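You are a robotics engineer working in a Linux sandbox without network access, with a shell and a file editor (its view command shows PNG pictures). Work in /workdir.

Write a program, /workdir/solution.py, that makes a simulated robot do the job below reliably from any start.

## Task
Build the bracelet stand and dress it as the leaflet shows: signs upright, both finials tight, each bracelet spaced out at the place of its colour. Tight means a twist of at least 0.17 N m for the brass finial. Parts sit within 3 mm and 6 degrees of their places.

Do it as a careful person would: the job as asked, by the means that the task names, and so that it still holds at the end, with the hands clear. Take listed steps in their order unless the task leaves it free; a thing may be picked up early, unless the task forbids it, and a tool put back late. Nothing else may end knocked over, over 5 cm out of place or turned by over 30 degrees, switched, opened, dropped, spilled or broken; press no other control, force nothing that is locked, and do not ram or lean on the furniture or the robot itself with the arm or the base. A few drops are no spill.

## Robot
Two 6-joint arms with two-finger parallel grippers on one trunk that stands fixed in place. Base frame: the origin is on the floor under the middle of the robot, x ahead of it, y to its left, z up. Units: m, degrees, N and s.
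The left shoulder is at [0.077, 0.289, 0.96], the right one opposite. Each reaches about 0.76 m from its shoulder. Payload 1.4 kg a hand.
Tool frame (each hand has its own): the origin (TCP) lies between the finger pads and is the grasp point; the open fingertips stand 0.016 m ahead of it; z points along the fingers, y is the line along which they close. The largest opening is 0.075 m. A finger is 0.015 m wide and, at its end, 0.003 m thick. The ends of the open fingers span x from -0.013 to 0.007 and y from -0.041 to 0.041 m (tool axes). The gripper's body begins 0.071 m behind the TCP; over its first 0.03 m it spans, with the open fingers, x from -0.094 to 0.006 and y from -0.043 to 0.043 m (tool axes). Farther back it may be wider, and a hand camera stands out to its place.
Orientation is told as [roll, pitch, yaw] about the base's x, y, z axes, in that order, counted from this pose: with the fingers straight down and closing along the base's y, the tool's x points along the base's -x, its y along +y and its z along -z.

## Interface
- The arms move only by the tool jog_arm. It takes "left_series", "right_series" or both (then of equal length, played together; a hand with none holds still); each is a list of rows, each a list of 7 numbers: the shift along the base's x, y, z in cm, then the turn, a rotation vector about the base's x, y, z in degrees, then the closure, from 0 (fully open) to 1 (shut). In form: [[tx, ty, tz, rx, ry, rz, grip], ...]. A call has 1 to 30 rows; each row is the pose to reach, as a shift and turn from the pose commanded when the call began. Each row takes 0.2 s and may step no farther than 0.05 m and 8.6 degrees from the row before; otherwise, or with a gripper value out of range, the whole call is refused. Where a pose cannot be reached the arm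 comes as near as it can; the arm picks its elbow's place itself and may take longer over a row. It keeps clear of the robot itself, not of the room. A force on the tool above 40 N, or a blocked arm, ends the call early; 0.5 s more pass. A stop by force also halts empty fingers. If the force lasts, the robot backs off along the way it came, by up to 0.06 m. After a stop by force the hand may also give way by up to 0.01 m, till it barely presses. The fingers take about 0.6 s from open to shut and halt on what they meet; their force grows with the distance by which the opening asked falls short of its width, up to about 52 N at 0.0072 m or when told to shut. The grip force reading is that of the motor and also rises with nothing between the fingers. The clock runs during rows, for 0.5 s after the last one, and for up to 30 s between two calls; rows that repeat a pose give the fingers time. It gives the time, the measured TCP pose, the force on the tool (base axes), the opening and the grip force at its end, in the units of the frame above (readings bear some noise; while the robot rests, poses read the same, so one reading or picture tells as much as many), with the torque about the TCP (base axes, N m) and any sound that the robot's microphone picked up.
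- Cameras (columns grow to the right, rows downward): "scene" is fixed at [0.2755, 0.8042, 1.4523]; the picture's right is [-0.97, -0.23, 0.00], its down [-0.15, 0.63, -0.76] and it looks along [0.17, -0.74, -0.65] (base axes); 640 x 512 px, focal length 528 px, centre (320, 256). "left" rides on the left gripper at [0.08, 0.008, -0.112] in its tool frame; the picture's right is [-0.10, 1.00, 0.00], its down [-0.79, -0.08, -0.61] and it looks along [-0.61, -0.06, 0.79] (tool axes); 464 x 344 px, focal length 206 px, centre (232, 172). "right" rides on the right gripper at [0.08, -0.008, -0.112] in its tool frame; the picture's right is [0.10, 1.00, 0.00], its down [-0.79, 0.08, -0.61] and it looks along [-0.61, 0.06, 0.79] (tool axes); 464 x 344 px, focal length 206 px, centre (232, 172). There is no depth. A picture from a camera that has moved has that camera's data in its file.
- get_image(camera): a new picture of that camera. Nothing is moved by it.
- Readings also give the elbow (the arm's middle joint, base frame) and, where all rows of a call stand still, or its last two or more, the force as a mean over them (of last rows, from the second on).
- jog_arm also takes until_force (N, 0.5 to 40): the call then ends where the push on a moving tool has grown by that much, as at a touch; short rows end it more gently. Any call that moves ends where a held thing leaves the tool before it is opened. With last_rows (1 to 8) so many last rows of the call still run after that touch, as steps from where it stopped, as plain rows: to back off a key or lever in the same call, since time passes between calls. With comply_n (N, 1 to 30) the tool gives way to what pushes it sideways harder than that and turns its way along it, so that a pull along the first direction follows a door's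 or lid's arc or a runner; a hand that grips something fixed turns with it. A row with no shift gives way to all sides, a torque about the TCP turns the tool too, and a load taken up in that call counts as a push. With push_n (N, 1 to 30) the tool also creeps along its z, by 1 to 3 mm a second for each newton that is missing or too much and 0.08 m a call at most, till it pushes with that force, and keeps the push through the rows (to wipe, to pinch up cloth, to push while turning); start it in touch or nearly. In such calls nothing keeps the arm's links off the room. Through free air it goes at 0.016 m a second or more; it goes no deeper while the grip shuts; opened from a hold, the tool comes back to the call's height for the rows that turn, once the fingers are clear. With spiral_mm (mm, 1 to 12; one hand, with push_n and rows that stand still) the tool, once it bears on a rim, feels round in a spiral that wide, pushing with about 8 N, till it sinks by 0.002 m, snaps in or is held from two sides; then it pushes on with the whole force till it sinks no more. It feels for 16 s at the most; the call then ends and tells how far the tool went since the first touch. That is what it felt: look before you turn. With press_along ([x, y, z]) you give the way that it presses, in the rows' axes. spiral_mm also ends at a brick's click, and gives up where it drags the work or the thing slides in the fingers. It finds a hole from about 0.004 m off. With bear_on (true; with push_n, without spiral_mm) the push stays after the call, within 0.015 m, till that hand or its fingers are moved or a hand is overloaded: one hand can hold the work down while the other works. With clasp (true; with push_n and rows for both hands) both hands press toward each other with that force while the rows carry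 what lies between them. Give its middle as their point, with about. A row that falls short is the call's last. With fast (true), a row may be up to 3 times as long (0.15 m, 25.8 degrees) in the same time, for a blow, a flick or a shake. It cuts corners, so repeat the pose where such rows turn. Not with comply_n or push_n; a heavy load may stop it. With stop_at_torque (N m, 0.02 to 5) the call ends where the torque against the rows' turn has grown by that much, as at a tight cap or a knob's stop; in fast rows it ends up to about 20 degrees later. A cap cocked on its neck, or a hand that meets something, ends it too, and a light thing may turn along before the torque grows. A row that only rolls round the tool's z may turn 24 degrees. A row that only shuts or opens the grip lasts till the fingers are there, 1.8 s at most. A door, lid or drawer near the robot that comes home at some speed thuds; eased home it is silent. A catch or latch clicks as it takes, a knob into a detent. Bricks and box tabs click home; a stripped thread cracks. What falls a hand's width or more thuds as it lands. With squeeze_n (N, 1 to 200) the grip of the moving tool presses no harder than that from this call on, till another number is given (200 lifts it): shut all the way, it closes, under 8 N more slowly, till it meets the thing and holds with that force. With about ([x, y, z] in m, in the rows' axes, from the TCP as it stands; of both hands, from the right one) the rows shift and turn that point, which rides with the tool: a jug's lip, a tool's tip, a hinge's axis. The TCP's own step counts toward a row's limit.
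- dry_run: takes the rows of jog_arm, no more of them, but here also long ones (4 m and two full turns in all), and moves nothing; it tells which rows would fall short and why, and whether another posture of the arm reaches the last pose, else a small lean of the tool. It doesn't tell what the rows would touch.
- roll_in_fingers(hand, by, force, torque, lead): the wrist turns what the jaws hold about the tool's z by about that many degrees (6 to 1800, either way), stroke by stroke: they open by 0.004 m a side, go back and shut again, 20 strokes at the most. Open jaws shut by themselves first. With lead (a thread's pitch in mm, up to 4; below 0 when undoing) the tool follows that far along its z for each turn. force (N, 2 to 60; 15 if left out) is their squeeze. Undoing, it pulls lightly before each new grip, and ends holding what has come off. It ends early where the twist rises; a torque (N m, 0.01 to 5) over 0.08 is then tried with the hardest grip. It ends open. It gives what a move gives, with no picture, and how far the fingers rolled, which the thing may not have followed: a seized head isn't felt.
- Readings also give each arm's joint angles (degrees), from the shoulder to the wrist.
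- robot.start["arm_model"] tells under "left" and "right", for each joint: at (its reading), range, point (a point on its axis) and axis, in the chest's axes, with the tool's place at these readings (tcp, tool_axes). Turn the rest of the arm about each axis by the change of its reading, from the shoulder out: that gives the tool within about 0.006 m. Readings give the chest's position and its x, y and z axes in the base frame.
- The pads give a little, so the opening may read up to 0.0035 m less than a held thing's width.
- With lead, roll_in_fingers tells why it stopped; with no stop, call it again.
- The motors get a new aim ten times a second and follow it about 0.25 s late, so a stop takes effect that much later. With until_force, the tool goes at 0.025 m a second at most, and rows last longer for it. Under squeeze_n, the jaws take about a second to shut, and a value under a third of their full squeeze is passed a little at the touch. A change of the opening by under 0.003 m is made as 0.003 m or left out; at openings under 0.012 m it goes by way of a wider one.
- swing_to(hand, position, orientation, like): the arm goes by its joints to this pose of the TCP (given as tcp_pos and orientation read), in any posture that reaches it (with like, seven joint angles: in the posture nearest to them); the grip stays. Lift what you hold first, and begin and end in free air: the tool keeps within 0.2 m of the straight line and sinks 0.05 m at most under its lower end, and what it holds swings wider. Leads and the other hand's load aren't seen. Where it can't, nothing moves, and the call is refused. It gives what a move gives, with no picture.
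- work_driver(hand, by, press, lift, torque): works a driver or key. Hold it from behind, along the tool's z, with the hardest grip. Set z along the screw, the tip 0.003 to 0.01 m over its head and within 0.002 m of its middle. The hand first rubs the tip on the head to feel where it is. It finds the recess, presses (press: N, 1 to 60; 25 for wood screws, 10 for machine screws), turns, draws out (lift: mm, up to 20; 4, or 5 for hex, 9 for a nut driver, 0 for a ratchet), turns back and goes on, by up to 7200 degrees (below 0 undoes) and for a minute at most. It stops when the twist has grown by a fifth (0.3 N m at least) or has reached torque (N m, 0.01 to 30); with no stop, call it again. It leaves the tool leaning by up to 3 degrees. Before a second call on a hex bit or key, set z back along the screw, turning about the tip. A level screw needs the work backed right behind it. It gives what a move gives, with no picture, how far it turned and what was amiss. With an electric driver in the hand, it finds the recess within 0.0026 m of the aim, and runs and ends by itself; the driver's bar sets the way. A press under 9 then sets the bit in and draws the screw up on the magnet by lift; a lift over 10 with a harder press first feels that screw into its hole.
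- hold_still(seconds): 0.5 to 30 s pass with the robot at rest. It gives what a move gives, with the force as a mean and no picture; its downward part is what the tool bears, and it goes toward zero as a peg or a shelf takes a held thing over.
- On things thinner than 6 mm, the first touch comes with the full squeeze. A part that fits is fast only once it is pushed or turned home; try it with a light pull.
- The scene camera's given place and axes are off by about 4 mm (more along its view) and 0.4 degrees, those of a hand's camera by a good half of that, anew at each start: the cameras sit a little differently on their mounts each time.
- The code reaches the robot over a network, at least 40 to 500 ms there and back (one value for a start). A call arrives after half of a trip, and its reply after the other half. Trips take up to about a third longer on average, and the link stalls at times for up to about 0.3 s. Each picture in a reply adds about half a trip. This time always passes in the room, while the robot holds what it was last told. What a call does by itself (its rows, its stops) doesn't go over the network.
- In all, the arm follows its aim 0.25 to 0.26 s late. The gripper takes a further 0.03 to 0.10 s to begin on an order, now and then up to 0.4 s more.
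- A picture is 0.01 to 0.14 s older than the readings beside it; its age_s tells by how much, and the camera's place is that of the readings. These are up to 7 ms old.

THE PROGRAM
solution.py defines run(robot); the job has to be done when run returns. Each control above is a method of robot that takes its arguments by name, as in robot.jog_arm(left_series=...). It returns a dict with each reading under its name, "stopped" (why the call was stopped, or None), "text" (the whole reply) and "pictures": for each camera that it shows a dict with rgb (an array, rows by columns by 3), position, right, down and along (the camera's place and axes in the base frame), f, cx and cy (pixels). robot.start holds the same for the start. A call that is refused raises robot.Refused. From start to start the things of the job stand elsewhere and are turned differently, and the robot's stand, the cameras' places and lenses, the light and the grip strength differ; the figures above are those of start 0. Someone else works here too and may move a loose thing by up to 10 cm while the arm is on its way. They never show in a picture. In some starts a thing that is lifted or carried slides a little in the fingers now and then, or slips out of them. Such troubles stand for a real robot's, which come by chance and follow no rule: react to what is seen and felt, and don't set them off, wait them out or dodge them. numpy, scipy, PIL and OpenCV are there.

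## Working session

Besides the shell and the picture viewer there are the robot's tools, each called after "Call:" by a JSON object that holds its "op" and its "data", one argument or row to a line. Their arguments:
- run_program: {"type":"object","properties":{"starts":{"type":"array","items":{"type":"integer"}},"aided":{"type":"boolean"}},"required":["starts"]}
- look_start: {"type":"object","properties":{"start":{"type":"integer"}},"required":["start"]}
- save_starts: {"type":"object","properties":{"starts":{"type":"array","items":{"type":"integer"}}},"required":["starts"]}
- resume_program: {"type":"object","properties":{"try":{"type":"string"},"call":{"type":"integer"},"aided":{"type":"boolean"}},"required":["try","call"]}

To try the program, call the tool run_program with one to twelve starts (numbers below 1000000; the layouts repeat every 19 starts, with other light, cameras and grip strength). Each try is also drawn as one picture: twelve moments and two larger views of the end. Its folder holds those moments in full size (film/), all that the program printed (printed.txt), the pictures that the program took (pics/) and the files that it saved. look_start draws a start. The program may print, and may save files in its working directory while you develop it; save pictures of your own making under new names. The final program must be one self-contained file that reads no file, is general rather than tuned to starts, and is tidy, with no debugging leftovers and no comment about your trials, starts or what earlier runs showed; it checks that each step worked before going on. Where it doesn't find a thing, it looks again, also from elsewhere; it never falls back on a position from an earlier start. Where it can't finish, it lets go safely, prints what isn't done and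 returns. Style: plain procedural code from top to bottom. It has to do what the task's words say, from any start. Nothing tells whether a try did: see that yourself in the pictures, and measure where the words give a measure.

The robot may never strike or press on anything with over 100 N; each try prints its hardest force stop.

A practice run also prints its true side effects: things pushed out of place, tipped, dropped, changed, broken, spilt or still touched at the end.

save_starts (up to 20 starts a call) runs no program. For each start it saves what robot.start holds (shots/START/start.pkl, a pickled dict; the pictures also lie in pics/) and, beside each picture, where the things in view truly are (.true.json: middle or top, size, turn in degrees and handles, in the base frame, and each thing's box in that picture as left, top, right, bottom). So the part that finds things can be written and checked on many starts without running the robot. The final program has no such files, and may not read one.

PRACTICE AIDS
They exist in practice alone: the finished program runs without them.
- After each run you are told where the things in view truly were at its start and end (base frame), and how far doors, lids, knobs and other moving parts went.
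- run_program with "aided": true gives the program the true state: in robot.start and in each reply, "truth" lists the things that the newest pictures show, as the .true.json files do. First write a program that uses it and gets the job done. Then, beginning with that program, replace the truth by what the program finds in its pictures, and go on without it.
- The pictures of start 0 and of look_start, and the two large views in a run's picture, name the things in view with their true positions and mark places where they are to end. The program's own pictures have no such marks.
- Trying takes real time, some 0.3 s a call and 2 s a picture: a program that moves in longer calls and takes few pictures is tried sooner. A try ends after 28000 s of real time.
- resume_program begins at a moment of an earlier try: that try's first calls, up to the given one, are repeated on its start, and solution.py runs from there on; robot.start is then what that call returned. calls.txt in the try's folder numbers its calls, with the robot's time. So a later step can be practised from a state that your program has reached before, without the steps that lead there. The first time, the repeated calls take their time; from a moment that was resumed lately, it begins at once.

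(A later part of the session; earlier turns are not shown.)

```bash
cd /workdir/dev; wc -l src/*; cat src/p7_look.py; cat full.py; cat hooks.py
```

```text
     5 src/p0_head.py
   154 src/p1_arm.py
   187 src/p2_shapes.py
   463 src/p3_vision.py
   139 src/p4_calib.py
   125 src/p5_room.py
   117 src/p6_move.py
   225 src/p7_look.py
   204 src/p8_plan.py
   355 src/p9_carry.py
   200 src/pa_base.py
   143 src/pb_fit.py
    93 src/pc_screw.py
   253 src/pd_job.py
  2663 total


# ---------------------------------------------------------------- looking round

# Tool poses of the left hand (mirrored for the right) from which the whole table is seen: x, y, z, heading, tilt, lean.
SURVEY = [(0.25, 0.52, 1.0, 0, 2, 0), (0.25, 0.28, 1.0, 0, 2, 0), (0.25, 0.05, 1.0, 0, 4, 0), (0.42, 0.07, 1.03, 0, 22, 0),
          (0.42, 0.32, 1.03, 0, 15, 0), (0.42, 0.55, 1.03, 0, 20, 0), (0.56, 0.42, 1.04, -15, 38, 0), (0.52, 0.2, 1.03, -75, 25, -20),
          (0.4, 0.2, 1.03, -90, 25, -10), (0.3, 0.15, 1.03, -50, 20, 0), (0.36, 0.0, 1.03, 20, 25, 20), (0.3, 0.12, 1.06, 0, 35, 0),
          (0.45, 0.3, 1.03, 70, 10, 20)]
# For each kind that is searched for: the merit that a find needs, and the names of its things.
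STOCK = {"leaflet": (0.1, ["leaflet"]), "bar": (0.4, ["bar 1", "bar 2"]), "tall post": (0.35, ["tall post"]),
         "red sign": (0.4, ["red sign"]), "tray": (0.3, ["tray 1", "tray 2"]), "collar": (0.45, ["collar 1", "collar 2"]),
         "finial": (0.5, ["finial 1", "finial 2"]), "bracelet": (0.42, [f"bracelet {k}" for k in range(8)])}
REST_POSE = (0.17, 0.52, 1.05, 55, 10, 0)
OUTLOOKS = np.array([downward(heading, tilt, lean) for heading in range(-135, 136, 15) for tilt in range(-15, 61, 15) for lean in (-25, 0, 25)])


def posture(hand, x, y, z, heading, tilt, lean):
    s = SIDE[hand]
    return inverse(hand, moved(downward(s * heading, tilt, s * lean), [x, s * y, z]))


def make_way(robot, hand):
    """Send the other arm to its resting place."""
    rest = posture(OTHER[hand], *REST_POSE)
    if np.abs(ARMS[OTHER[hand]]["q"] - rest).max() > 5:
        travel(robot, OTHER[hand], rest)


def covers(*without):
    return [(thing["kind"], thing["pose"]) for name, thing in THINGS.items()
            if name not in without and thing["state"] not in ("held", "guessed")]


def look_at(robot, hand, point, distance, earlier=(), without=(), across=(0, 0, 0)):
    """A view of a point from about that far, across a given axis and from another side than the earlier views;
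    None if there is no such place."""
    camera = camera_on(hand)
    sight = put(camera, [[0, -0.35 * distance, 0.94 * distance]])
    tools = moved(OUTLOOKS, point - put(OUTLOOKS, sight)[:, 0])
    q, eyes = joints_for(hand, tools), (tools @ camera)[:, :3, 3]
    sides = unit(eyes - point)
    cost = strain(q) + np.abs(q - ARMS[hand]["q"]).max(1) / 120 + 2 * (sides[:, 2] - 0.85) ** 2 + 12 * (sides @ across) ** 4
    for view in earlier:
        cost = cost + 3 * np.exp(-((sides - unit(view["eye"][:3, 3] - point)) ** 2).sum(1) / 0.25)
    unseen = [name for name, thing in THINGS.items() if name in without or thing["state"] == "guessed"]
    for k in np.argsort(cost)[:min(120, np.isfinite(cost).sum())]:
        line = np.linspace(eyes[k], point + 0.05 * sides[k], 20)
        if load_room(hand, q[k]) > 0.025 and room_round(line, 0.0, unseen) > 0.008:
            make_way(robot, hand)
            travel(robot, hand, q[k])
            picture = snap(robot, hand)
            return view_of(picture, eye_of(picture), covers(*without))
    return None


def circle(robot, hand, point, distance, count, without=()):
    """Views of a point from several sides."""
    views = []
    for _ in range(count):
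        views += filter(None, [look_at(robot, hand, point, distance, views, without)])
    return views


def nearer_hand(point):
    return "left" if point[1] > 0 else "right"


def survey(robot, hand):
    """Picture the table from high up with one hand and learn its arm's errors. Gives the pictures and the base's pose."""
    make_way(robot, hand)
    grip(robot, hand, FULL_OPEN)
    pictures = []
    for place in SURVEY[::5]:
        travel(robot, hand, posture(hand, *place))
        pictures.append(snap(robot, hand))
    fit_mount(hand, pictures)
    grip(robot, hand, 0.0)
    for place in SURVEY[::-1]:
        travel(robot, hand, posture(hand, *place))
        pictures.append(snap(robot, hand))
    base = rough_errors(hand, pictures)
    if base is not None:
        pictures += [view["picture"] for view in circle(robot, hand, base[:3, 3], 0.41, 4)]
        base = first_calibration(hand, pictures)
    if base is None:
        raise RuntimeError(f"the {hand} camera didn't show the base clearly")
    return pictures, base


def enter(name, kind, T, views, rest="upright", state="loose"):
    THINGS[name] = {"kind": kind, "pose": T, "rest": rest, "state": state, "tried": [], "missed": []}
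    for view in views:
        cover(view, kind, T)


def missing(kind):
    return [name for name in STOCK[kind][1] if name not in THINGS]


def accept(kind, found, views, extra=0.0):
    """Enter the clearest of these finds as things that were missing. Tells whether there were any."""
    before = missing(kind)
    for merit, rest, T in sorted(found, key=lambda entry: -entry[0]):
        if missing(kind) and merit >= STOCK[kind][0] + extra and is_vacant(kind, T):
            enter(missing(kind)[0], kind, T, views, rest)
    return missing(kind) != before


def gather(kind, views):
    if missing(kind):
        accept(kind, find(kind, views, ["upright"]), views)


def gather_bracelets(views):
    """Bracelets lie or stand on the table, or stand in the pockets of the trays."""
    if missing("bracelet"):
        accept("bracelet", find("bracelet", views, ["upright", "lying"], 12), views, 0.1)
    gather("tray", views)
    pockets = [THINGS[name]["pose"] @ shift(x=x / 1000, z=0.03) for name in STOCK["tray"][1] if name in THINGS for x in POCKET_X]
    while missing("bracelet") and pockets:
        found = try_poses("bracelet", "upright", np.array(pockets), np.zeros(len(pockets)), views, len(pockets))
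        if not accept("bracelet", found, views):
            break


def gather_signs(views):
    """The red sign is the easiest to see; the others stand in the rack's other slots."""
    gather("red sign", views)
    if "red sign" in THINGS and "rack" not in THINGS:
        red = THINGS["red sign"]["pose"]
        red = THINGS["red sign"]["pose"] = red @ spin(z=180 * (red[0, 0] < 0))
        slots = [red @ shift(x=0.04 * k) for k in range(-2, 3)]
        fits = {kind: [settle_on(kind, T, best_views(views, T), [1.5, 1.5, 0.5, 0, 0, 1]) for T in slots] for kind in ("cream sign", "black sign")}
        orders = [(i, j) for i in range(5) for j in range(5) if len({i, j, 2}) == 3 and np.ptp([i, j, 2]) == 2]
        i, j = max(orders, key=lambda order: fits["cream sign"][order[0]][1] + fits["black sign"][order[1]][1])
        enter("cream sign", "cream sign", fits["cream sign"][i][0], views)
        enter("black sign", "black sign", fits["black sign"][j][0], views)
        enter("rack", "rack", slots[(i + j + 2) // 3] @ shift(z=-0.022), views, state="fixed")


def gather_posts(views):
    """The tall post is the easier to see; the short one stands next to it in the holder."""
    gather("tall post", views)
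    if "tall post" in THINGS and "holder" not in THINGS:
        tall = THINGS["tall post"]["pose"]
        poses = np.array([tall @ spin(z=yaw) @ shift(y=0.06) for yaw in range(0, 360, 3)])
        T = poses[np.argmax(sum(likeness("short post", poses, best_views(views, tall @ shift(z=0.06), 12))))]
        THINGS["tall post"]["pose"] = T @ shift(y=-0.06)
        enter("short post", "short post", T, views)
        enter("holder", "holder", T @ shift(y=-0.03, z=0.009), views, state="fixed")


def gather_tall(views):
    gather("leaflet", views)
    gather("bar", views)
    gather_posts(views)
    if "leaflet" in THINGS and "holder" in THINGS:
        THINGS["unknown"]["kind"] = "low clutter"


def take_stock(views):
    """Find in the views all that isn't known yet. Gives the names of what is still missing."""
    gather_tall(views)
    gather_signs(views)
    gather_bracelets(views)
    gather("collar", views)
    gather("finial", views)
    for kind, rest in (("bracelet", "lying"), ("finial", "upright"), ("collar", "upright"), ("bracelet", "upright")):
        if missing(kind):
            spots = odd_spots(views)[:60 // len(yaws_for(kind, rest)) + 6]
            accept(kind, [entry for spot in spots for entry in search(kind, views, [rest], spot, 0.045)], views, 0.05)
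    gather("tray", views)
    return [name for kind in STOCK for name in missing(kind)]


def start_afresh(pictures, base):
    """Forget all but the table and the base. Gives the pictures' views."""
    for name in list(THINGS)[1:]:
        del THINGS[name]
    THINGS["unknown"] = {"kind": "high clutter", "pose": shift(z=TABLE_Z), "state": "guessed"}
    views = [view_of(picture, eye_of(picture), covers()) for picture in pictures]
    if views:
        find_table(chart(views, (0.1, -0.8), (1.0, 0.8)))
        enter("base", "base", base, views)
    return views


def name_bracelets(views):
    """Give each bracelet the name of its colour."""
    rings = [THINGS.pop(name) for name in STOCK["bracelet"][1]]
    shares = [hues_of(ring["pose"], views) for ring in rings]
    for k, colour in zip(*linear_sum_assignment([list(share.values()) for share in shares], maximize=True)):
        THINGS[list(shares[k])[colour] + " bracelet"] = rings[k]


def look_round(robot):
    """Learn the arms' errors and where everything is: first from high up, then from nearer."""
    start_afresh([], None)
    (left, seen_left), (right, seen_right) = survey(robot, "left"), survey(robot, "right")
    pictures, base = left + right, blend(seen_left, seen_right, [0.5])[0]
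    for hand, seen in zip(SIDE, (seen_left, seen_right)):
        ARMS[hand]["errors"][1, :2] += 1000 * (base - seen)[:2, 3]
    if (base := calibrate(pictures, base, (("base", 7), ("base", 4)))) is not None:
        gather_tall(start_afresh(pictures, base))
        for hand in ("right", "left"):
            spots = [[TABLE[0, 0] + x, SIDE[hand] * y, TABLE_Z] for x, y in ((0.1, 0.2), (0.1, 0.33), (0.1, 0.46), (0.36, 0.45), (0.42, 0.27))]
            views = circle(robot, hand, base[:3, 3], 0.23, 6, ["base"]) + [look_at(robot, hand, np.array(spot), 0.27) for spot in spots]
            pictures += [view["picture"] for view in views if view]
        base = calibrate(pictures, base)
    if base is None:
        raise RuntimeError("the pictures don't agree on where the base is")
    views, visited = start_afresh(pictures, base), [np.zeros(3)]
    for _ in range(4):
        if not (unseen := take_stock(views)):
            del THINGS["unknown"]
            name_bracelets(views)
            for thing in THINGS.values():
                if thing["kind"] in HANDLING:
                    set_down(thing)
            return
        for spot in [spot for spot in odd_spots(views) if np.linalg.norm(spot - visited, axis=1).min() > 0.04][:3]:
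            visited.append(spot)
            views += circle(robot, nearer_hand(spot), spot, 0.24, 3)
    raise RuntimeError("not found: " + ", ".join(unseen))
_run=run
def run(robot):
    robot=spy(robot)
    try: _run(robot)
    except Exception: print(traceback.format_exc(limit=-4)); print("END crash")
    print('END calls',len(LOG['calls']),'cpu',round(_time.process_time())); dump()

# ---- dev hooks
import pickle,time as _time,traceback
np.set_printoptions(precision=2,suppress=True,linewidth=200)
LOG={'shots':[],'calls':[],'marks':[]}; TRUTH={}
def spy(robot):
    class Spy:
        Refused=robot.Refused; start=robot.start
        def get_image(self,camera):
            r=robot.get_image(camera=camera); p=dict(r['pictures'][camera]); p['cam']=camera; del p['rgb']
            if camera in ARMS:
                a=ARMS[camera]; p.update(w=a['width'],way=np.copy(a['way']),held=a.get('held'),hold=a.get('hold'),things={n:dict(t) for n,t in THINGS.items()},arm={k:a[k] for k in('errors','mount','cast') if k in a})
            p['truth']=r.get('truth'); p['call']=len(LOG['calls']); TRUTH['now']=r.get('truth'); [TRUTH.update(base=pose(rot([0,0,t['yaw']+90]),t['centre'][:2]+[.768])) for t in r.get('truth') or [] if 'base' in t['name']]; LOG['shots'].append(p); LOG['calls'].append(('pic',camera)); return r
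        def __getattr__(self,n):
            def f(**k):
                r=getattr(robot,n)(**k); LOG['calls'].append((n,{a:b for a,b in k.items() if 'series' not in a},{a:b for a,b in r.items() if a not in('pictures','truth')},k.get('left_series',k.get('right_series')),{h:np.copy(ARMS[h].get('aim')) for h in SIDE})); TRUTH['reply']=r; return r
            return f
    return Spy()
def dump():
    pickle.dump(LOG,open('log.pkl','wb'))
def begin(robot):
    for arm in ARMS.values(): arm.update(grip=0.0,held=None)
    note(robot.start)
    for hand in SIDE: swing(robot,hand,posture(hand,*SURVEY[0]))
def err(hand,T):
    D=tool_of(hand); return np.r_[(D-T)[:3,3]*1000,turn_of(D@inv(T))]
import copy; cv2.setNumThreads(1)
def state():
    return copy.deepcopy({'things':THINGS,'table':TABLE,'arms':ARMS})
def mark(name):
    LOG['marks'].append((name,len(LOG['calls']),state()))
def restore(st,robot):
    THINGS.clear(); THINGS.update(st['things']); TABLE[:]=st['table']
    for h in SIDE: ARMS[h].clear(); ARMS[h].update(st['arms'][h])
    for t in THINGS.values(): t.setdefault('tried',[]); t.setdefault('missed',[])
    note(robot.start) if 'left_tcp_pos' in robot.start else None

def resume(robot,s=None,file=None):
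    st=pickle.load(open(file,'rb')) if file else pickle.load(open('/workdir/dev/worlds.pkl','rb'))[s][2]
    restore(st,robot)
def wrench(hand):
    r=TRUTH['reply']; return np.r_[r[hand+'_wrist_force'],r[hand+'_torque']]
def off(A,B): return np.r_[(A-B)[:3,3]*1000,turn_of(A@inv(B))]
def fmt(x):
    if isinstance(x,np.ndarray): return '['+' '.join(('%.1f' if np.abs(x).max(initial=0)>1 or x.size>3 else '%.3f')%v for v in x.ravel())+']'
    return '%.4g'%x if isinstance(x,(float,np.floating)) else str(x)
def true_miss(step):
    ts=TRUTH.get('now') or []
    B=TRUTH.get('base')
    if not ts or B is None: return
    key={'bar':'velvet'}.get(step['family'],step['family']); want=step['place'][:3,3]+UP*({'short post':.063,'tall post':.106}.get(step['part'],0))
    c=[(put(inv(B),[t['centre']])[0]-want,t) for t in ts if key in t['name']]
    if c:
        d,t=min(c,key=lambda e:np.linalg.norm(e[0])); print('  TRUE',step['part'],fmt(d*1000),'yaw %.0f tilt %s'%(wrap(t['yaw']-yaw_of(B),90),t['tilt']))
def dbg(*a):
    if a[0]=='TRUE': true_miss(a[1])
    elif a[0]=='FOUND': true_found(a[1])
    elif a[0]=='MARK': LOG['marks'].append((a[1],len(LOG['calls']),state(),copy.deepcopy(a[2:]))); print('@',len(LOG['marks'])-1,a[1],'call',len(LOG['calls']),'shot',len(LOG['shots']),'cpu',round(_time.process_time()),flush=True)
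    else: print(' ',*map(fmt,a))
def tr(robot,h,*keys):
    for t in robot.get_image(camera=h).get('truth') or []:
        if any(k in t['name'] for k in keys) and np.hypot(*(np.array(t['centre'])-THINGS['base']['pose'][:3,3])[:2])<.17: print('   T',t['name'],t['centre'],t['yaw'],t['tilt'])
def flatten():
    for n,t in THINGS.items():
        if t['kind'] in('collar','finial') and t['state']=='loose': t['pose'][2,3]=TABLE_Z+RESTS[t['kind']]['upright'][0][2,3]
def from_mark(robot):
    st=pickle.load(open('/tmp/mark.pkl','rb')); restore(st[2],robot); return st[3] if len(st)>3 else None

def true_found(name):
    t=THINGS[name]; m=middle_of(t['kind'],t['pose']); key={'bar':'velvet'}.get(t['kind'],t['kind'].split()[-1]); B=TRUTH.get('base')
    W=THINGS['base']['pose']@inv(B) if B is not None and name!='base' else np.eye(4)
    c=[(put(W,[x['centre']])[0]-m,x) for x in TRUTH.get('now') or [] if key in x['name']]
    o='  FOUND %s %s %s axes x %s z %s'%(name,t['rest'],fmt(m),fmt(t['pose'][:3,0]),fmt(t['pose'][:3,2]))
    if c: d,x=min(c,key=lambda e:np.linalg.norm(e[0])); o+=' TRUE off %s yaw %s tilt %s'%(fmt(d*1000),x['yaw'],x['tilt'])
    print(o,flush=True)
def skip_look(robot):
    """state after look_round for starts 0-18, recognised by the arms' first readings"""
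    ids=pickle.load(open('/workdir/dev/ids.pkl','rb')); me=np.r_[robot.start['left_tcp_pos'],robot.start['right_tcp_pos']]
    s=min(ids,key=lambda s:np.abs(ids[s]-me).max()); assert np.abs(ids[s]-me).max()<.002
    begin(robot); now={h:{k:ARMS[h][k] for k in('q','way','width','aim','grip','held','twist')} for h in SIDE}
    st=copy.deepcopy(pickle.load(open('/workdir/dev/worlds.pkl','rb'))[s][2]); THINGS.clear(); THINGS.update(st['things']); TABLE[:]=st['table']
    for h in SIDE: ARMS[h].update(st['arms'][h]); ARMS[h].update(now[h])
    for t in THINGS.values():
        t.update(tried=[],missed=[])
        if t['kind'] in HANDLING: set_down(t)
    return s
def inject(chance,seed,most=1):
    """drop what is carried, now and then"""
    global travel
    plain,rng,count=travel,np.random.default_rng(seed),{}
    def travel(robot,hand,goal):
        global follow
        name=ARMS[hand]['held']
        if not name or np.abs(goal-ARMS[hand]['q']).max()<10 or count.get(name,0)>=most or rng.random()>chance: return plain(robot,hand,goal)
        count[name]=count.get(name,0)+1; real=follow
        follow=lambda robot,hand,postures: real(robot,hand,postures[:max(2,int(len(postures)*rng.uniform(.1,.95)))])
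        try: plain(robot,hand,goal)
        finally: follow=real
        grip(robot,hand,ARMS[hand]['width']+.01); grip(robot,hand,0.); raise RuntimeError('INJECTED drop of '+name)
_say=print
def print(*a,**k):
    with open('dbg.txt','a') as f: _say(*a,file=f)
    if str(a[0]).startswith(('END','Not done','The stand')): _say(*a)
```

```bash
cd /workdir/dev; cat src/p3_vision.py
```

```text
# ---------------------------------------------------------------- pictures

def colour_tables():
    """For each colour bin: how much likelier each material is than the background, and which dye it shows."""
    bins = np.stack(np.meshgrid(*[low + (np.arange(n) + 0.5) * step for low, step, n in COLOUR_BINS], indexing="ij"), -1)
    bins, model = bins.reshape(-1, 1, 3), np.array(list(MATERIALS.values()))
    spread = np.sqrt(model[:, 3:] ** 2 + (np.array([0.015, 0.02, 0]) * (0.7 - np.minimum(bins[..., 2:], 0))) ** 2)
    likely = np.exp(-0.5 * (((bins - model[:, :3]) / spread) ** 2).sum(-1)) / spread.prod(-1) + 1
    verdicts = np.clip(np.log(2 * likely / (likely.mean(1) + likely[:, 0])[:, None]) / 1.5, -1, 1)
    paper, laced = verdicts[:, MATERIAL["paper"]], verdicts[:, MATERIAL["laced"]]
    plain = verdicts[:, [MATERIAL[name] for name in ("walnut", "oak", "velvet")]].max(1)
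    tints, rays = bins[:, 0, :2] - LACE, np.array(list(HUES.values())) - LACE
    dyes = (unit(tints) @ unit(rays).T > 0.95) & ((np.linalg.norm(tints, axis=1) > 0.3) & (plain < 0.3))[:, None]
    laced[:] = np.max([2 * dyes.any(1) - 1, laced, 0.5 * paper], 0)
    return verdicts.astype(np.float32), dyes


LACE = (0.12, -0.17)
HUES = {"teal": (-1.0, 0.08), "blue": (-0.4, 0.6), "purple": (0.43, 0.55), "red": (0.85, -0.02),
        "orange": (0.75, -0.52), "yellow": (0.22, -1.1), "green": (-0.6, -0.6)}
COLOUR_BINS = [(-1.0, 0.025, 104), (-1.5, 0.03, 84), (-3.0, 0.25, 14)]
COLOUR_TABLE, DYE_TABLE = colour_tables()


def project(picture, X):
    return X[..., :2] / np.maximum(X[..., 2:], 1e-3) * picture["f"] + picture["centre"]


def in_sight(picture, X, pixels):
    """Whether points fall on a part of the picture that the gripper leaves free, and their places in it."""
    rows, columns = picture["free"].shape
    u = np.clip(pixels[..., 0] + 0.5, 0, columns - 1).astype(np.int32)
    v = np.clip(pixels[..., 1] + 0.5, 0, rows - 1).astype(np.int32)
    place = v * columns + u
    return picture["free"].ravel()[place] & (X[..., 2] > 0.02), place


def gripper_pieces(width):
    """Corners of convex pieces (tool frame) that cover the fingers and the gripper's body."""
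    tip = np.array([[5, 0, 15], [-10, 0, 15], [5, 3, 15], [5, 8, -12], [-26, 0, -8], [5, 0, -30]]) / 1000
    root = np.array([[5, 8, -12], [5, 24, -50], [5, 0, -60], [5, 14, -70], [-26, 0, -8], [-48, 0, -29], [-92, 0, -48]]) / 1000
    body = np.array([[x, y, z] for x, z in ((7, -64), (7, -95), (-94, -50), (-94, -95)) for y in (-44, 44)]) / 1000
    return [(piece + [0, width / 2, 0]) * [1, side, 1] for piece in (tip, root) for side in (-1, 1)] + [body]


def develop(shot, hand, mount, width, way):
    """A picture made ready for fitting: colour bins, edge directions and the part that the gripper leaves free."""
    seen_from = pose(Rotation.from_matrix(np.array([shot["right"], shot["down"], shot["along"]]).T).as_matrix(), shot["position"])
    smooth = cv2.GaussianBlur(shot["rgb"].astype(np.float32), (0, 0), 0.6)
    picture = {"hand": hand, "q": inverse(hand, seen_from @ inv(CAMERA_MOUNT[hand])), "way": way, "width": width,
               "smooth": np.round(smooth).astype(np.uint8), "f": shot["f"], "centre": np.array([shot["cx"], shot["cy"]]) - 0.5}
    free = np.zeros(smooth.shape[:2], np.uint8)
    free[3:-3, 3:-3] = 1
    for piece in gripper_pieces(width):
        outline = cv2.convexHull(np.round(project(picture, put(inv(mount), piece))).astype(np.int32))
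        cv2.fillPoly(free, [outline], 0)
        cv2.polylines(free, [outline], True, 0, 5)
    picture["free"] = free > 0
    shade = np.log(smooth + 12)
    du, dv = cv2.Sobel(shade, cv2.CV_32F, 1, 0) / 8, cv2.Sobel(shade, cv2.CV_32F, 0, 1) / 8
    uu, vv, uv = [cv2.GaussianBlur(product.sum(-1), (0, 0), 1.3) for product in (du * du, dv * dv, du * dv)]
    picture["grain"] = np.float16(np.stack([uu - vv, 2 * uv], -1) / (uu + vv + 0.004)[..., None]).reshape(-1, 2)
    return picture


def tints_of(picture, places=slice(None)):
    """Log red/green, log blue/green and log brightness of pixels."""
    shade = np.log(picture["smooth"].reshape(-1, 3)[places] + np.float32(12))
    return shade @ np.float32([[1, 0, 1 / 3], [-1, -1, 1 / 3], [0, 1, 1 / 3]])


def table_pixels(picture, eye):
    """Tints of the pixels that look at the stretch of table in front of the robot."""
    x, y = np.meshgrid(np.arange(0.3, 0.72, 0.01), np.arange(-0.5, 0.6, 0.01))
    X = put(inv(eye), np.stack([x.ravel(), y.ravel(), np.full(x.size, TABLE_Z)], -1))
    seen, place = in_sight(picture, X, project(picture, X))
    return tints_of(picture, place[seen])


def balance(picture, eye, cast):
    """Refer the colours to those of the table top, and bin them."""
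    tints = table_pixels(picture, eye)
    tints = tints[np.abs(tints[:, :2] - cast[:2]).max(1) < 0.06]
    level = np.percentile(tints[:, 2], 75) if len(tints) > 150 else cast[2]
    tints = (tints_of(picture) - np.float32([cast[0], cast[1], level])).T
    index = [np.clip((tint - low) / step, 0, n - 1).astype(int) for tint, (low, step, n) in zip(tints, COLOUR_BINS)]
    picture["bins"] = np.ravel_multi_index(index, [n for _, _, n in COLOUR_BINS]).astype(np.int32)


# ---------------------------------------------------------------- fitting shapes to pictures

def first_hit(eye, ways, frames, halves):
    """How far along each way from the eye it meets each box, in lengths of that way."""
    back = inv(frames)
    start, ways = put(back, [eye]), ways @ np.swapaxes(back[:, :3, :3], 1, 2) + 1e-12
    a, b = (-halves[:, None] - start) / ways, (halves[:, None] - start) / ways
    enter, leave = np.minimum(a, b).max(-1), np.maximum(a, b).min(-1)
    return np.where((enter < leave) & (enter > 0), enter, np.inf)


def view_of(picture, eye, covers=()):
    """A picture with its camera's pose, and the depth at which known things (kind, pose) cover it."""
    view = {"picture": picture, "eye": eye, "depth": np.full(picture["free"].size, 9, np.float16)}
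    for kind, T in covers:
        cover(view, kind, T)
    return view


def cover(view, kind, T):
    picture = view["picture"]
    depth = view["depth"].reshape(picture["free"].shape)
    for frame, half in zip(inv(view["eye"]) @ T @ SHAPES[kind]["frames"], SHAPES[kind]["cores"] + 0.001):
        corners = put(frame, CORNERS * half)
        pixels = np.clip(project(picture, corners), 0, depth.shape[::-1])
        (u0, v0), (u1, v1) = pixels.min(0).astype(int), np.ceil(pixels.max(0)).astype(int)
        if corners[:, 2].max() > 0 and u1 > u0 and v1 > v0:
            flat = (np.stack(np.meshgrid(np.arange(u0, u1, 2), np.arange(v0, v1, 2)), -1) + 0.5 - picture["centre"]) / picture["f"]
            hits = first_hit(np.zeros(3), np.insert(flat.reshape(-1, 2), 2, 1, 1), frame[None], half[None]).reshape(flat.shape[:2])
            depth[v0:v1, u0:u1] = np.minimum(depth[v0:v1, u0:u1], hits.repeat(2, 0).repeat(2, 1)[:v1 - v0, :u1 - u0])


def edges_in_view(view, T, edges):
    """Pixels and normals of edge samples at poses T in the camera, and which are outlines or creases in sight."""
    picture = view["picture"]
    X, turn = put(T, edges[:, :3]), np.swapaxes(T[..., :3, :3], -1, -2)
    eye = inv(T)[..., None, :3, 3]
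    sight = unit(edges[:, :3] - eye)
    a, b = (sight * edges[:, 6:9]).sum(-1), (sight * edges[:, 9:12]).sum(-1)
    pixels, along = project(picture, X), edges[:, 3:6] @ turn
    normal = unit((along[..., :2] * X[..., 2:] - X[..., :2] * along[..., 2:])[..., ::-1] * [1, -1])
    seen, place = in_sight(picture, X, pixels)
    seen &= view["depth"][place] > X[..., 2] - 0.004
    outline = seen & np.where(edges[:, 12] > 0, a * b < 0, (np.minimum(a, b) < -0.1) & ((a * b < 0) | (a == b)))
    crease = seen & ~outline & (edges[:, 12] == 0) & (np.maximum(a, b) < 0)
    return pixels, normal, place, outline, crease


def likeness(kind, poses, views, samples=120):
    """How well a shape at each pose fits the colours and edges of the views (-1 to 1), and how much of it is seen."""
    skin, edges = SHAPES[kind]["skin"][:samples], SHAPES[kind]["edges"][:2 * samples]
    sums = np.zeros((4, len(poses)))
    for view in views:
        picture, cameras = view["picture"], inv(view["eye"]) @ poses
        ahead = np.nonzero(cameras[:, 2, 3] > 0.3 * np.linalg.norm(cameras[:, :3, 3], axis=1))[0]
        for some in np.array_split(ahead, len(ahead) // 1000 + 1):
            T = cameras[some]
            X = put(T, skin[:, :3])
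            seen, place = in_sight(picture, X, project(picture, X))
            facing = -(unit(X) * (skin[:, 3:6] @ np.swapaxes(T[:, :3, :3], 1, 2))).sum(-1)
            near = 1 / np.maximum(np.linalg.norm(T[:, :3, 3], axis=1), 0.3) ** 2
            weight = seen * np.maximum(facing, 0) * (view["depth"][place] > X[..., 2] - 0.004)
            sums[0, some] += near * (weight * COLOUR_TABLE[picture["bins"][place], skin[:, 6].astype(int)]).sum(1)
            sums[1, some] += near * weight.sum(1)
            _, normal, place, outline, _ = edges_in_view(view, T, edges)
            grain = picture["grain"][place]
            agree = grain[..., 0] * (normal[..., 0] ** 2 - normal[..., 1] ** 2) + grain[..., 1] * 2 * normal.prod(-1)
            sums[2, some] += near * (outline * agree).sum(1)
            sums[3, some] += near * outline.sum(1)
    doubt = 0.25 * len(skin)
    return sums[0] / (sums[1] + doubt), sums[2] / (sums[3] + doubt)


def trace(view, kind, T, reach):
    """Look across each visible edge sample for the nearest clear edge in the picture."""
    picture, form = view["picture"], SHAPES[kind]
    edges = form["edges"]
    pixels, normal, _, outline, crease = edges_in_view(view, inv(view["eye"]) @ T, edges)
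    seen = np.nonzero(outline | crease & (reach < 4))[0]
    eye = (inv(T) @ view["eye"])[:3, 3]
    seen = seen[(first_hit(eye, edges[seen, :3] - eye, form["frames"], form["cores"]) > 0.995).all(0)]
    if not len(seen):
        return None
    pixels, normal, steps = pixels[seen], normal[seen], np.arange(-reach - 1, reach + 1.01, 0.5)
    profile = np.float32(0)
    for aside in (-1.2, 0, 1.2):
        where = (pixels[:, None] + normal[:, None] * steps[:, None] + aside * normal[:, None, ::-1] * [1, -1]).astype(np.float32)
        profile = profile + cv2.remap(picture["smooth"], where[..., 0], where[..., 1], cv2.INTER_LINEAR, borderMode=cv2.BORDER_REPLICATE) / 3
    slope = np.linalg.norm(profile[:, 2:] - profile[:, :-2], axis=-1)
    before, peak, after, steps = slope[:, :-2], slope[:, 1:-1], slope[:, 2:], steps[2:-2]
    strength = peak / (profile[:, 2:-2].mean(-1) + 25) * ((peak >= before) & (peak >= after))
    best = (np.sqrt(strength) * np.exp(-0.5 * (steps / (0.8 * reach)) ** 2)).argmax(1)
    a, b, c, strength = [array[np.arange(len(best)), best] for array in (before, peak, after, strength)]
    offset = steps[best] + 0.5 * np.clip(0.5 * (a - c) / (a - 2 * b + c - 1e-6), -0.5, 0.5)
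    return {"points": edges[seen, :3], "pixels": pixels + normal * offset[:, None], "normal": normal, "which": seen,
            "weight": np.clip((strength - 0.04) / 0.2, 0, 1) * np.where(outline[seen], 1, 0.4), "outline": outline[seen]}


def refine(kind, start, views, spread, reach=4, axes=None, guess=None):
    """Fit a shape's pose to the edges in the views. The pose may leave the start by the spread (3 mm, 3 degrees)
    in the given axes. Gives the pose, the share of outline found, its number of samples and the fit's information."""
    axes = pose(p=start[:3, 3]) if axes is None else axes
    stiffness = np.diag((np.array(spread, float) * np.repeat([0.001, np.pi / 180], 3)) ** -2.0)
    T, reaches = start if guess is None else guess, [reach * 0.62 ** k for k in range(8) if reach * 0.62 ** k > 2.2] + [2, 2]
    for reach in reaches:
        traces = [(view, trace(view, kind, T, reach)) for view in views]
        traces = [(view, found) for view, found in traces if found]
        if not traces:
            return start, 0.0, 0, np.zeros((6, 6))
        scale = max(0.35 * reach - 0.1, 0.6)
        for _ in range(3):
            information, pull, misses = np.zeros((6, 6)), np.zeros(6), []
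            for view, found in traces:
                camera = inv(view["eye"]) @ axes
                local = put(inv(axes) @ T, found["points"])
                X, normal = put(camera, local), found["normal"]
                miss = ((found["pixels"] - project(view["picture"], X)) * normal).sum(1)
                slope = np.c_[normal, -(normal * X[:, :2]).sum(1) / X[:, 2]] * view["picture"]["f"] / X[:, 2:] @ camera[:3, :3]
                J = np.c_[slope, np.cross(local, slope)]
                weight = found["weight"] / (1 + (miss / scale) ** 2) ** 2 / (2 * scale) ** 2
                information += J.T @ (J * weight[:, None])
                pull += J.T @ (weight * miss)
                misses.append(((np.abs(miss) < 1) & (found["weight"] > 0.1))[found["outline"]])
            off = inv(axes) @ T @ inv(start) @ axes
            step = np.linalg.solve(information + stiffness, pull - stiffness @ np.r_[off[:3, 3], np.radians(turn_of(off))])
            T = axes @ pose(rot(np.degrees(step[3:])), step[:3]) @ inv(axes) @ T
    hits = np.concatenate(misses)
    return T, hits.sum() / (len(hits) + 3), len(hits), information


# ---------------------------------------------------------------- finding things on the table

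CELL = 0.004
SHARES_ROOM = [{"bracelet", "tray"}, {"short post", "tall post", "holder"}, {"cream sign", "black sign", "red sign", "rack"}]
TABLE = np.array([[0.1, -0.8], [1.0, 0.8]])


def on_table(points, margin):
    return ((points[..., :2] >= TABLE[0] + margin) & (points[..., :2] <= TABLE[1] - margin)).all(-1)


def chart(views, low, high):
    """A grid over part of the table, for which the views' verdicts on each material are gathered height by height."""
    return {"views": views, "low": np.array(low), "size": np.ceil((np.array(high) - low) / CELL).astype(int), "layers": {}}


def layer(grid, level):
    if level not in grid["layers"]:
        x, y = np.meshgrid(*[grid["low"][k] + CELL * np.arange(grid["size"][k]) for k in (0, 1)], indexing="ij")
        points = np.stack([x.ravel(), y.ravel(), np.full(x.size, TABLE_Z + 2 * CELL * level)], -1)
        total, weights = np.zeros((x.size, len(MATERIALS)), np.float32), np.full(x.size, 1, np.float32)
        for view in grid["views"]:
            X = put(inv(view["eye"]), points)
            seen, place = in_sight(view["picture"], X, project(view["picture"], X))
            seen = np.nonzero(seen & (view["depth"][place] > X[:, 2] - 0.01))[0]
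            weight = (np.maximum((X[seen] ** 2).sum(1), 0.09) ** -1.5).astype(np.float32) / 3
            total[seen] += weight[:, None] * COLOUR_TABLE[view["picture"]["bins"][place[seen]]]
            weights[seen] += weight
        grid["layers"][level] = (total / weights[:, None]).T.reshape(-1, *x.shape).copy()
    return grid["layers"][level]


def yaws_for(kind, rest):
    period = RESTS[kind][rest][1]
    return spaced(period / 2, np.clip(0.35 / SHAPES[kind]["radius"], 5, 15))


def hunches(kind, rest, grid, count):
    """The poses on the grid, lying in one way, whose colours fit best."""
    resting, skin = RESTS[kind][rest][0], SHAPES[kind]["skin"]
    best, best_yaw = np.full(grid["size"], -1.0), np.zeros(grid["size"])
    for yaw in yaws_for(kind, rest):
        T = spin(z=yaw) @ resting
        shown = skin[skin[:, 3:6] @ T[:3, :3].T @ [-0.5, 0, 0.85] > 0.2][:48]
        score = np.zeros(grid["size"], np.float32)
        for (x, y, z), material in zip(put(T, shown[:, :3]) / CELL, shown[:, 6].astype(int)):
            score += np.roll(layer(grid, round(z / 2))[material], (-round(x), -round(y)), (0, 1)) / len(shown)
        best_yaw[score > best], best = yaw, np.maximum(best, score)
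    cells = np.argwhere((best >= cv2.dilate(best, np.ones((3, 3)))) & (best > -0.3))
    cells = cells[np.argsort(-best[tuple(cells.T)])]
    cells = cells[on_table(grid["low"] + CELL * cells, 0.0)][:count]
    places = np.c_[grid["low"] + CELL * cells, np.full(len(cells), TABLE_Z)]
    return pose(rot(best_yaw[tuple(cells.T)][:, None] * AXES[2]), places) @ resting


def scatter(T, spread, count, axes=None):
    """Poses strewn about a pose by the spread (3 mm, 3 degrees) in the given axes; the first is the pose itself."""
    steps = np.random.default_rng(1).normal(size=(count, 6)) * spread * (np.arange(count) > 0)[:, None]
    axes = pose(p=T[:3, 3]) if axes is None else axes
    return axes @ nudge(steps) @ inv(axes) @ T


def best_views(views, T, count=5):
    """The views that show a place from nearest and with least in the way."""
    merits = []
    for view in views:
        X = put(inv(view["eye"]), T[:3, 3] + CORNERS * 0.02)
        seen, place = in_sight(view["picture"], X, project(view["picture"], X))
        merits.append((seen & (view["depth"][place] > X[:, 2] - 0.03)).mean() / np.linalg.norm(X[0]) ** 2)
    return [views[k] for k in np.argsort(merits)[::-1][:count] if merits[k] > 0]


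def settle_on(kind, T, views, spread):
    """Search about a pose, then fit the edges. Gives the pose and its merit."""
    for part in (1, 0.4):
        poses = scatter(T, part * np.array(spread), 120)
        T = poses[np.argmax(sum(likeness(kind, poses, views, 60)))]
    T, found, _, _ = refine(kind, T, views, np.maximum(spread, 0.3), 3)
    colour, edge = likeness(kind, T[None], views, 200)
    return T, float(found + colour[0] + 2 * edge[0]) / 4


def closeness(kind, T, views):
    """How closely clear edges and the right colours lie where a thing at this pose would show them (up to 1).
    Edges that run across the picture count as much as those that run up it."""
    marks, counts = np.zeros(2), np.ones(2)
    for view in views:
        if found := trace(view, kind, T, 2):
            miss = ((found["pixels"] - project(view["picture"], put(inv(view["eye"]) @ T, found["points"]))) * found["normal"]).sum(1)
            shares = found["outline"][:, None] * found["normal"] ** 2
            marks, counts = marks + (np.sqrt(found["weight"]) * np.exp(-(miss / 0.7) ** 2)) @ shares, counts + shares.sum(0)
    return float(0.75 * (marks / counts).mean() + 0.25 * likeness(kind, T[None], views, 200)[0][0])


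def track(kind, start, views, spread, axes=None, trust=0.08):
    """Fit a thing that is seen from near by: where it should be, unless a pose about there fits clearly better."""
    poses = scatter(start, spread, 400, axes)
    guesses = [start, start, *poses[np.argsort(-sum(likeness(kind, poses, views, 60)))[:3]]]
    fits = [refine(kind, start, views, spread, reach, axes, guess)[0] for guess, reach in zip(guesses, (3, 8, 5, 5, 5))]
    merits = np.array([closeness(kind, T, views) for T in fits])
    best = np.argmax(merits + [trust, 0, 0, 0, 0])
    return fits[best], merits[best]


def carrier_of(thing):
    """The base for a part that is fitted, the tray for a bracelet that stands in one, else None."""
    if thing["state"] == "placed":
        return "base"
    trays = [name for name in STOCK["tray"][1] if name in THINGS and thing["kind"] == "bracelet" and thing["rest"] == "upright"]
    return next((name for name in trays if (np.abs(inv(THINGS[name]["pose"]) @ thing["pose"])[:2, 3] < [0.1, 0.03]).all()), None)


def riders(name):
    """The parts that go along when a thing is moved."""
    return [other for other, thing in THINGS.items() if carrier_of(thing) == name]


def is_vacant(kind, poses):
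    """Whether a thing could be at each pose, given those that are known."""
    mates = [other for group in SHARES_ROOM if kind in group for other in group - {kind}]
    skip = [name for name, thing in THINGS.items() if thing["kind"] in mates or thing["state"] in ("held", "guessed")] + riders(kind)
    centres = np.array([thing["pose"][:3, 3] for name, thing in THINGS.items() if name not in skip])
    apart = np.linalg.norm(poses[..., None, :3, 3] - centres, axis=-1).min(-1)
    return (thing_room(kind, poses, ["table", *skip]) > -0.005) & (apart > min(0.02, SHAPES[kind]["radius"]) * (1 + 4 * (kind == "tray")))


def try_poses(kind, rest, poses, scores, views, tries):
    """Fit the most promising of these poses. Gives (merit, rest, pose) for each."""
    radius, found, taken = SHAPES[kind]["radius"], [], []
    slack, turn = max(4, 40 * radius), np.clip(0.25 / radius, 2.5, 10)
    spread = [slack, slack, 2 if rest == "upright" and kind not in ("tray", "base", "finial", "collar") else 0, 0, 0, turn]
    poses = poses[np.argsort(-scores)[:200]]
    for T in poses[is_vacant(kind, poses)]:
        if len(taken) < tries and all(gap(T, other)[0] > 0.0045 * slack for other in taken):
            taken.append(T)
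            T, merit = settle_on(kind, T, best_views(views, T), spread)
            found.append((merit, rest, T))
    return found


def set_down(thing):
    """Put a thing at the height at which it rests; a bracelet stands higher in a tray than on the table."""
    T, height = thing["pose"], RESTS[thing["kind"]][thing["rest"]][0][2, 3]
    if (thing["kind"], thing["rest"]) == ("bracelet", "upright"):
        height = 0.038 if carrier_of(thing) else 0.0325
    thing["pose"] = moved(T, (TABLE_Z + height - T[2, 3]) * AXES[2])


def find(kind, views, rests, tries=6):
    """Likely poses of a kind of thing anywhere on the table."""
    grid, found = chart(views, TABLE[0] - 0.05, TABLE[1]), []
    for rest in rests:
        poses = hunches(kind, rest, grid, 200)
        found += try_poses(kind, rest, poses, sum(likeness(kind, poses, views, 60)), views, tries)
    return found


def floor_at(places):
    """The height of what a thing would lie on at each place."""
    heights = np.full(len(places), TABLE_Z)
    for thing in THINGS.values():
        if thing["kind"] in ("base", "tray", "rack", "holder") and thing["state"] != "guessed":
            half = SHAPES[thing["kind"]]["solids"][1][0]
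            over = (np.abs(put(inv(thing["pose"]), places)[:, :2]) < half[:2]).all(1)
            heights[over] = (thing["pose"] @ SHAPES[thing["kind"]]["middle"])[2, 3] + half[2]
    return heights


def search(kind, views, rests, centre, reach):
    """The same near one place, also on top of other things, by trying every pose there."""
    steps, found = spaced(reach, max(0.005, 0.06 * SHAPES[kind]["radius"])), []
    places = np.array([[centre[0] + x, centre[1] + y, TABLE_Z] for x in steps for y in steps if np.hypot(x, y) <= reach])
    places = np.unique(np.vstack([places, np.c_[places[:, :2], floor_at(places)]]), axis=0)
    near = best_views(views, pose(p=centre), 4)
    for rest in rests:
        resting = RESTS[kind][rest][0]
        resting = moved(resting, (resting @ SHAPES[kind]["middle"])[:3, 3] * [-1, -1, 0])
        poses = np.vstack([moved(spin(z=yaw) @ resting, places) for yaw in yaws_for(kind, rest)])
        found += try_poses(kind, rest, poses, sum(likeness(kind, poses, near, 30)), views, 3)
    return found


def middle_of(kind, T):
    return (T @ SHAPES[kind]["middle"])[..., :3, 3]


def fit_freely(kind, T, views):
    """Search widely about a pose, for a thing that leans on another. Gives the pose and its merit."""
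    turn = np.clip(0.9 / SHAPES[kind]["radius"], 7, 28)
    for part in (1, 1, 0.6, 0.35):
        poses = scatter(T, part * np.array([9, 9, 7, turn, turn, turn]), 500, pose(spin(z=100 * part)[:3, :3], middle_of(kind, T)))
        T = poses[np.argmax(sum(likeness(kind, poses, views, 60)))]
    return settle_on(kind, T, views, [2, 2, 2, turn / 5, turn / 5, turn / 5])


def print_up(T, views):
    """A sign's pose, turned in its plane so that its print lies in the upper half."""
    y, z = np.meshgrid(spaced(0.023, 0.001), spaced(0.023, 0.001))
    points, toward = np.c_[np.zeros(y.size), y.ravel(), z.ravel()], np.zeros(3)
    for view in views:
        X = put(inv(view["eye"]) @ T, points)
        seen, place = in_sight(view["picture"], X, project(view["picture"], X))
        shade = tints_of(view["picture"], place)[:, 2].reshape(y.shape)
        detail = np.abs(shade - cv2.GaussianBlur(shade, (0, 0), 2.5)).ravel()
        toward += (detail - detail.mean()) @ points * (seen & (view["depth"][place] > X[:, 2] - 0.004)).mean() ** 4
    return T @ max(turns(0, 90), key=lambda turn: turn[:3, 2] @ toward)


def hues_of(T, views):
    """For a bracelet, the share of its outside that shows each colour; white is the lack of any."""
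    skin, dyes = SHAPES["bracelet"]["skin"], [np.zeros((20, len(HUES)))]
    skin = skin[skin[:, 6] == MATERIAL["laced"]]
    for view in best_views(views, T, 8):
        camera = inv(view["eye"]) @ T
        X = put(camera, skin[:, :3])
        seen, place = in_sight(view["picture"], X, project(view["picture"], X))
        seen &= (view["depth"][place] > X[:, 2] - 0.006) & ((unit(X) * (skin[:, 3:6] @ camera[:3, :3].T)).sum(1) < -0.2)
        dyes.append(DYE_TABLE[view["picture"]["bins"][place[seen]]])
    shares = np.sqrt(np.vstack(dyes).mean(0))
    return dict(zip([*HUES, "white"], [*shares, 0.45 - shares.max()]))


def find_table(grid):
    """Note the stretch that the table top covers."""
    bare = cv2.morphologyEx((layer(grid, 0)[MATERIAL["table"]] > 0.15).astype(np.uint8), cv2.MORPH_OPEN, np.ones((3, 3)))
    x, y = [grid["low"][k] + CELL * np.arange(grid["size"][k]) for k in (0, 1)]
    near = x[np.argmax(bare[:, np.abs(y) < 0.55].mean(1) > 0.12)]
    across = y[bare[(x > near) & (x < near + 0.4)].mean(0) > 0.3]
    TABLE[:] = [[near, across.min(initial=-0.5)], [near + 0.65, across.max(initial=0.5)]]


def odd_spots(views):
    """Places on the table where something lies that isn't known, the oddest first."""
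    grid = chart(views, TABLE[0] + 0.008, TABLE[1] - 0.02)
    odd = cv2.GaussianBlur(np.maximum(0.2 - layer(grid, 0)[MATERIAL["table"]], 0), (0, 0), 4)
    cells, spots = np.argwhere(odd > -1)[np.argsort(-odd.ravel())[:np.count_nonzero(odd > 0.1)]], []
    places = np.c_[grid["low"] + CELL * cells, np.full(len(cells), TABLE_Z + 0.02)]
    places = places[room_round(places[:, None], 0.0, ["table", "unknown"]) > 0.01] if len(cells) else places
    while len(places):
        spots.append(places[0])
        places = places[np.linalg.norm(places - places[0], axis=1) > 0.05]
    return spots
```

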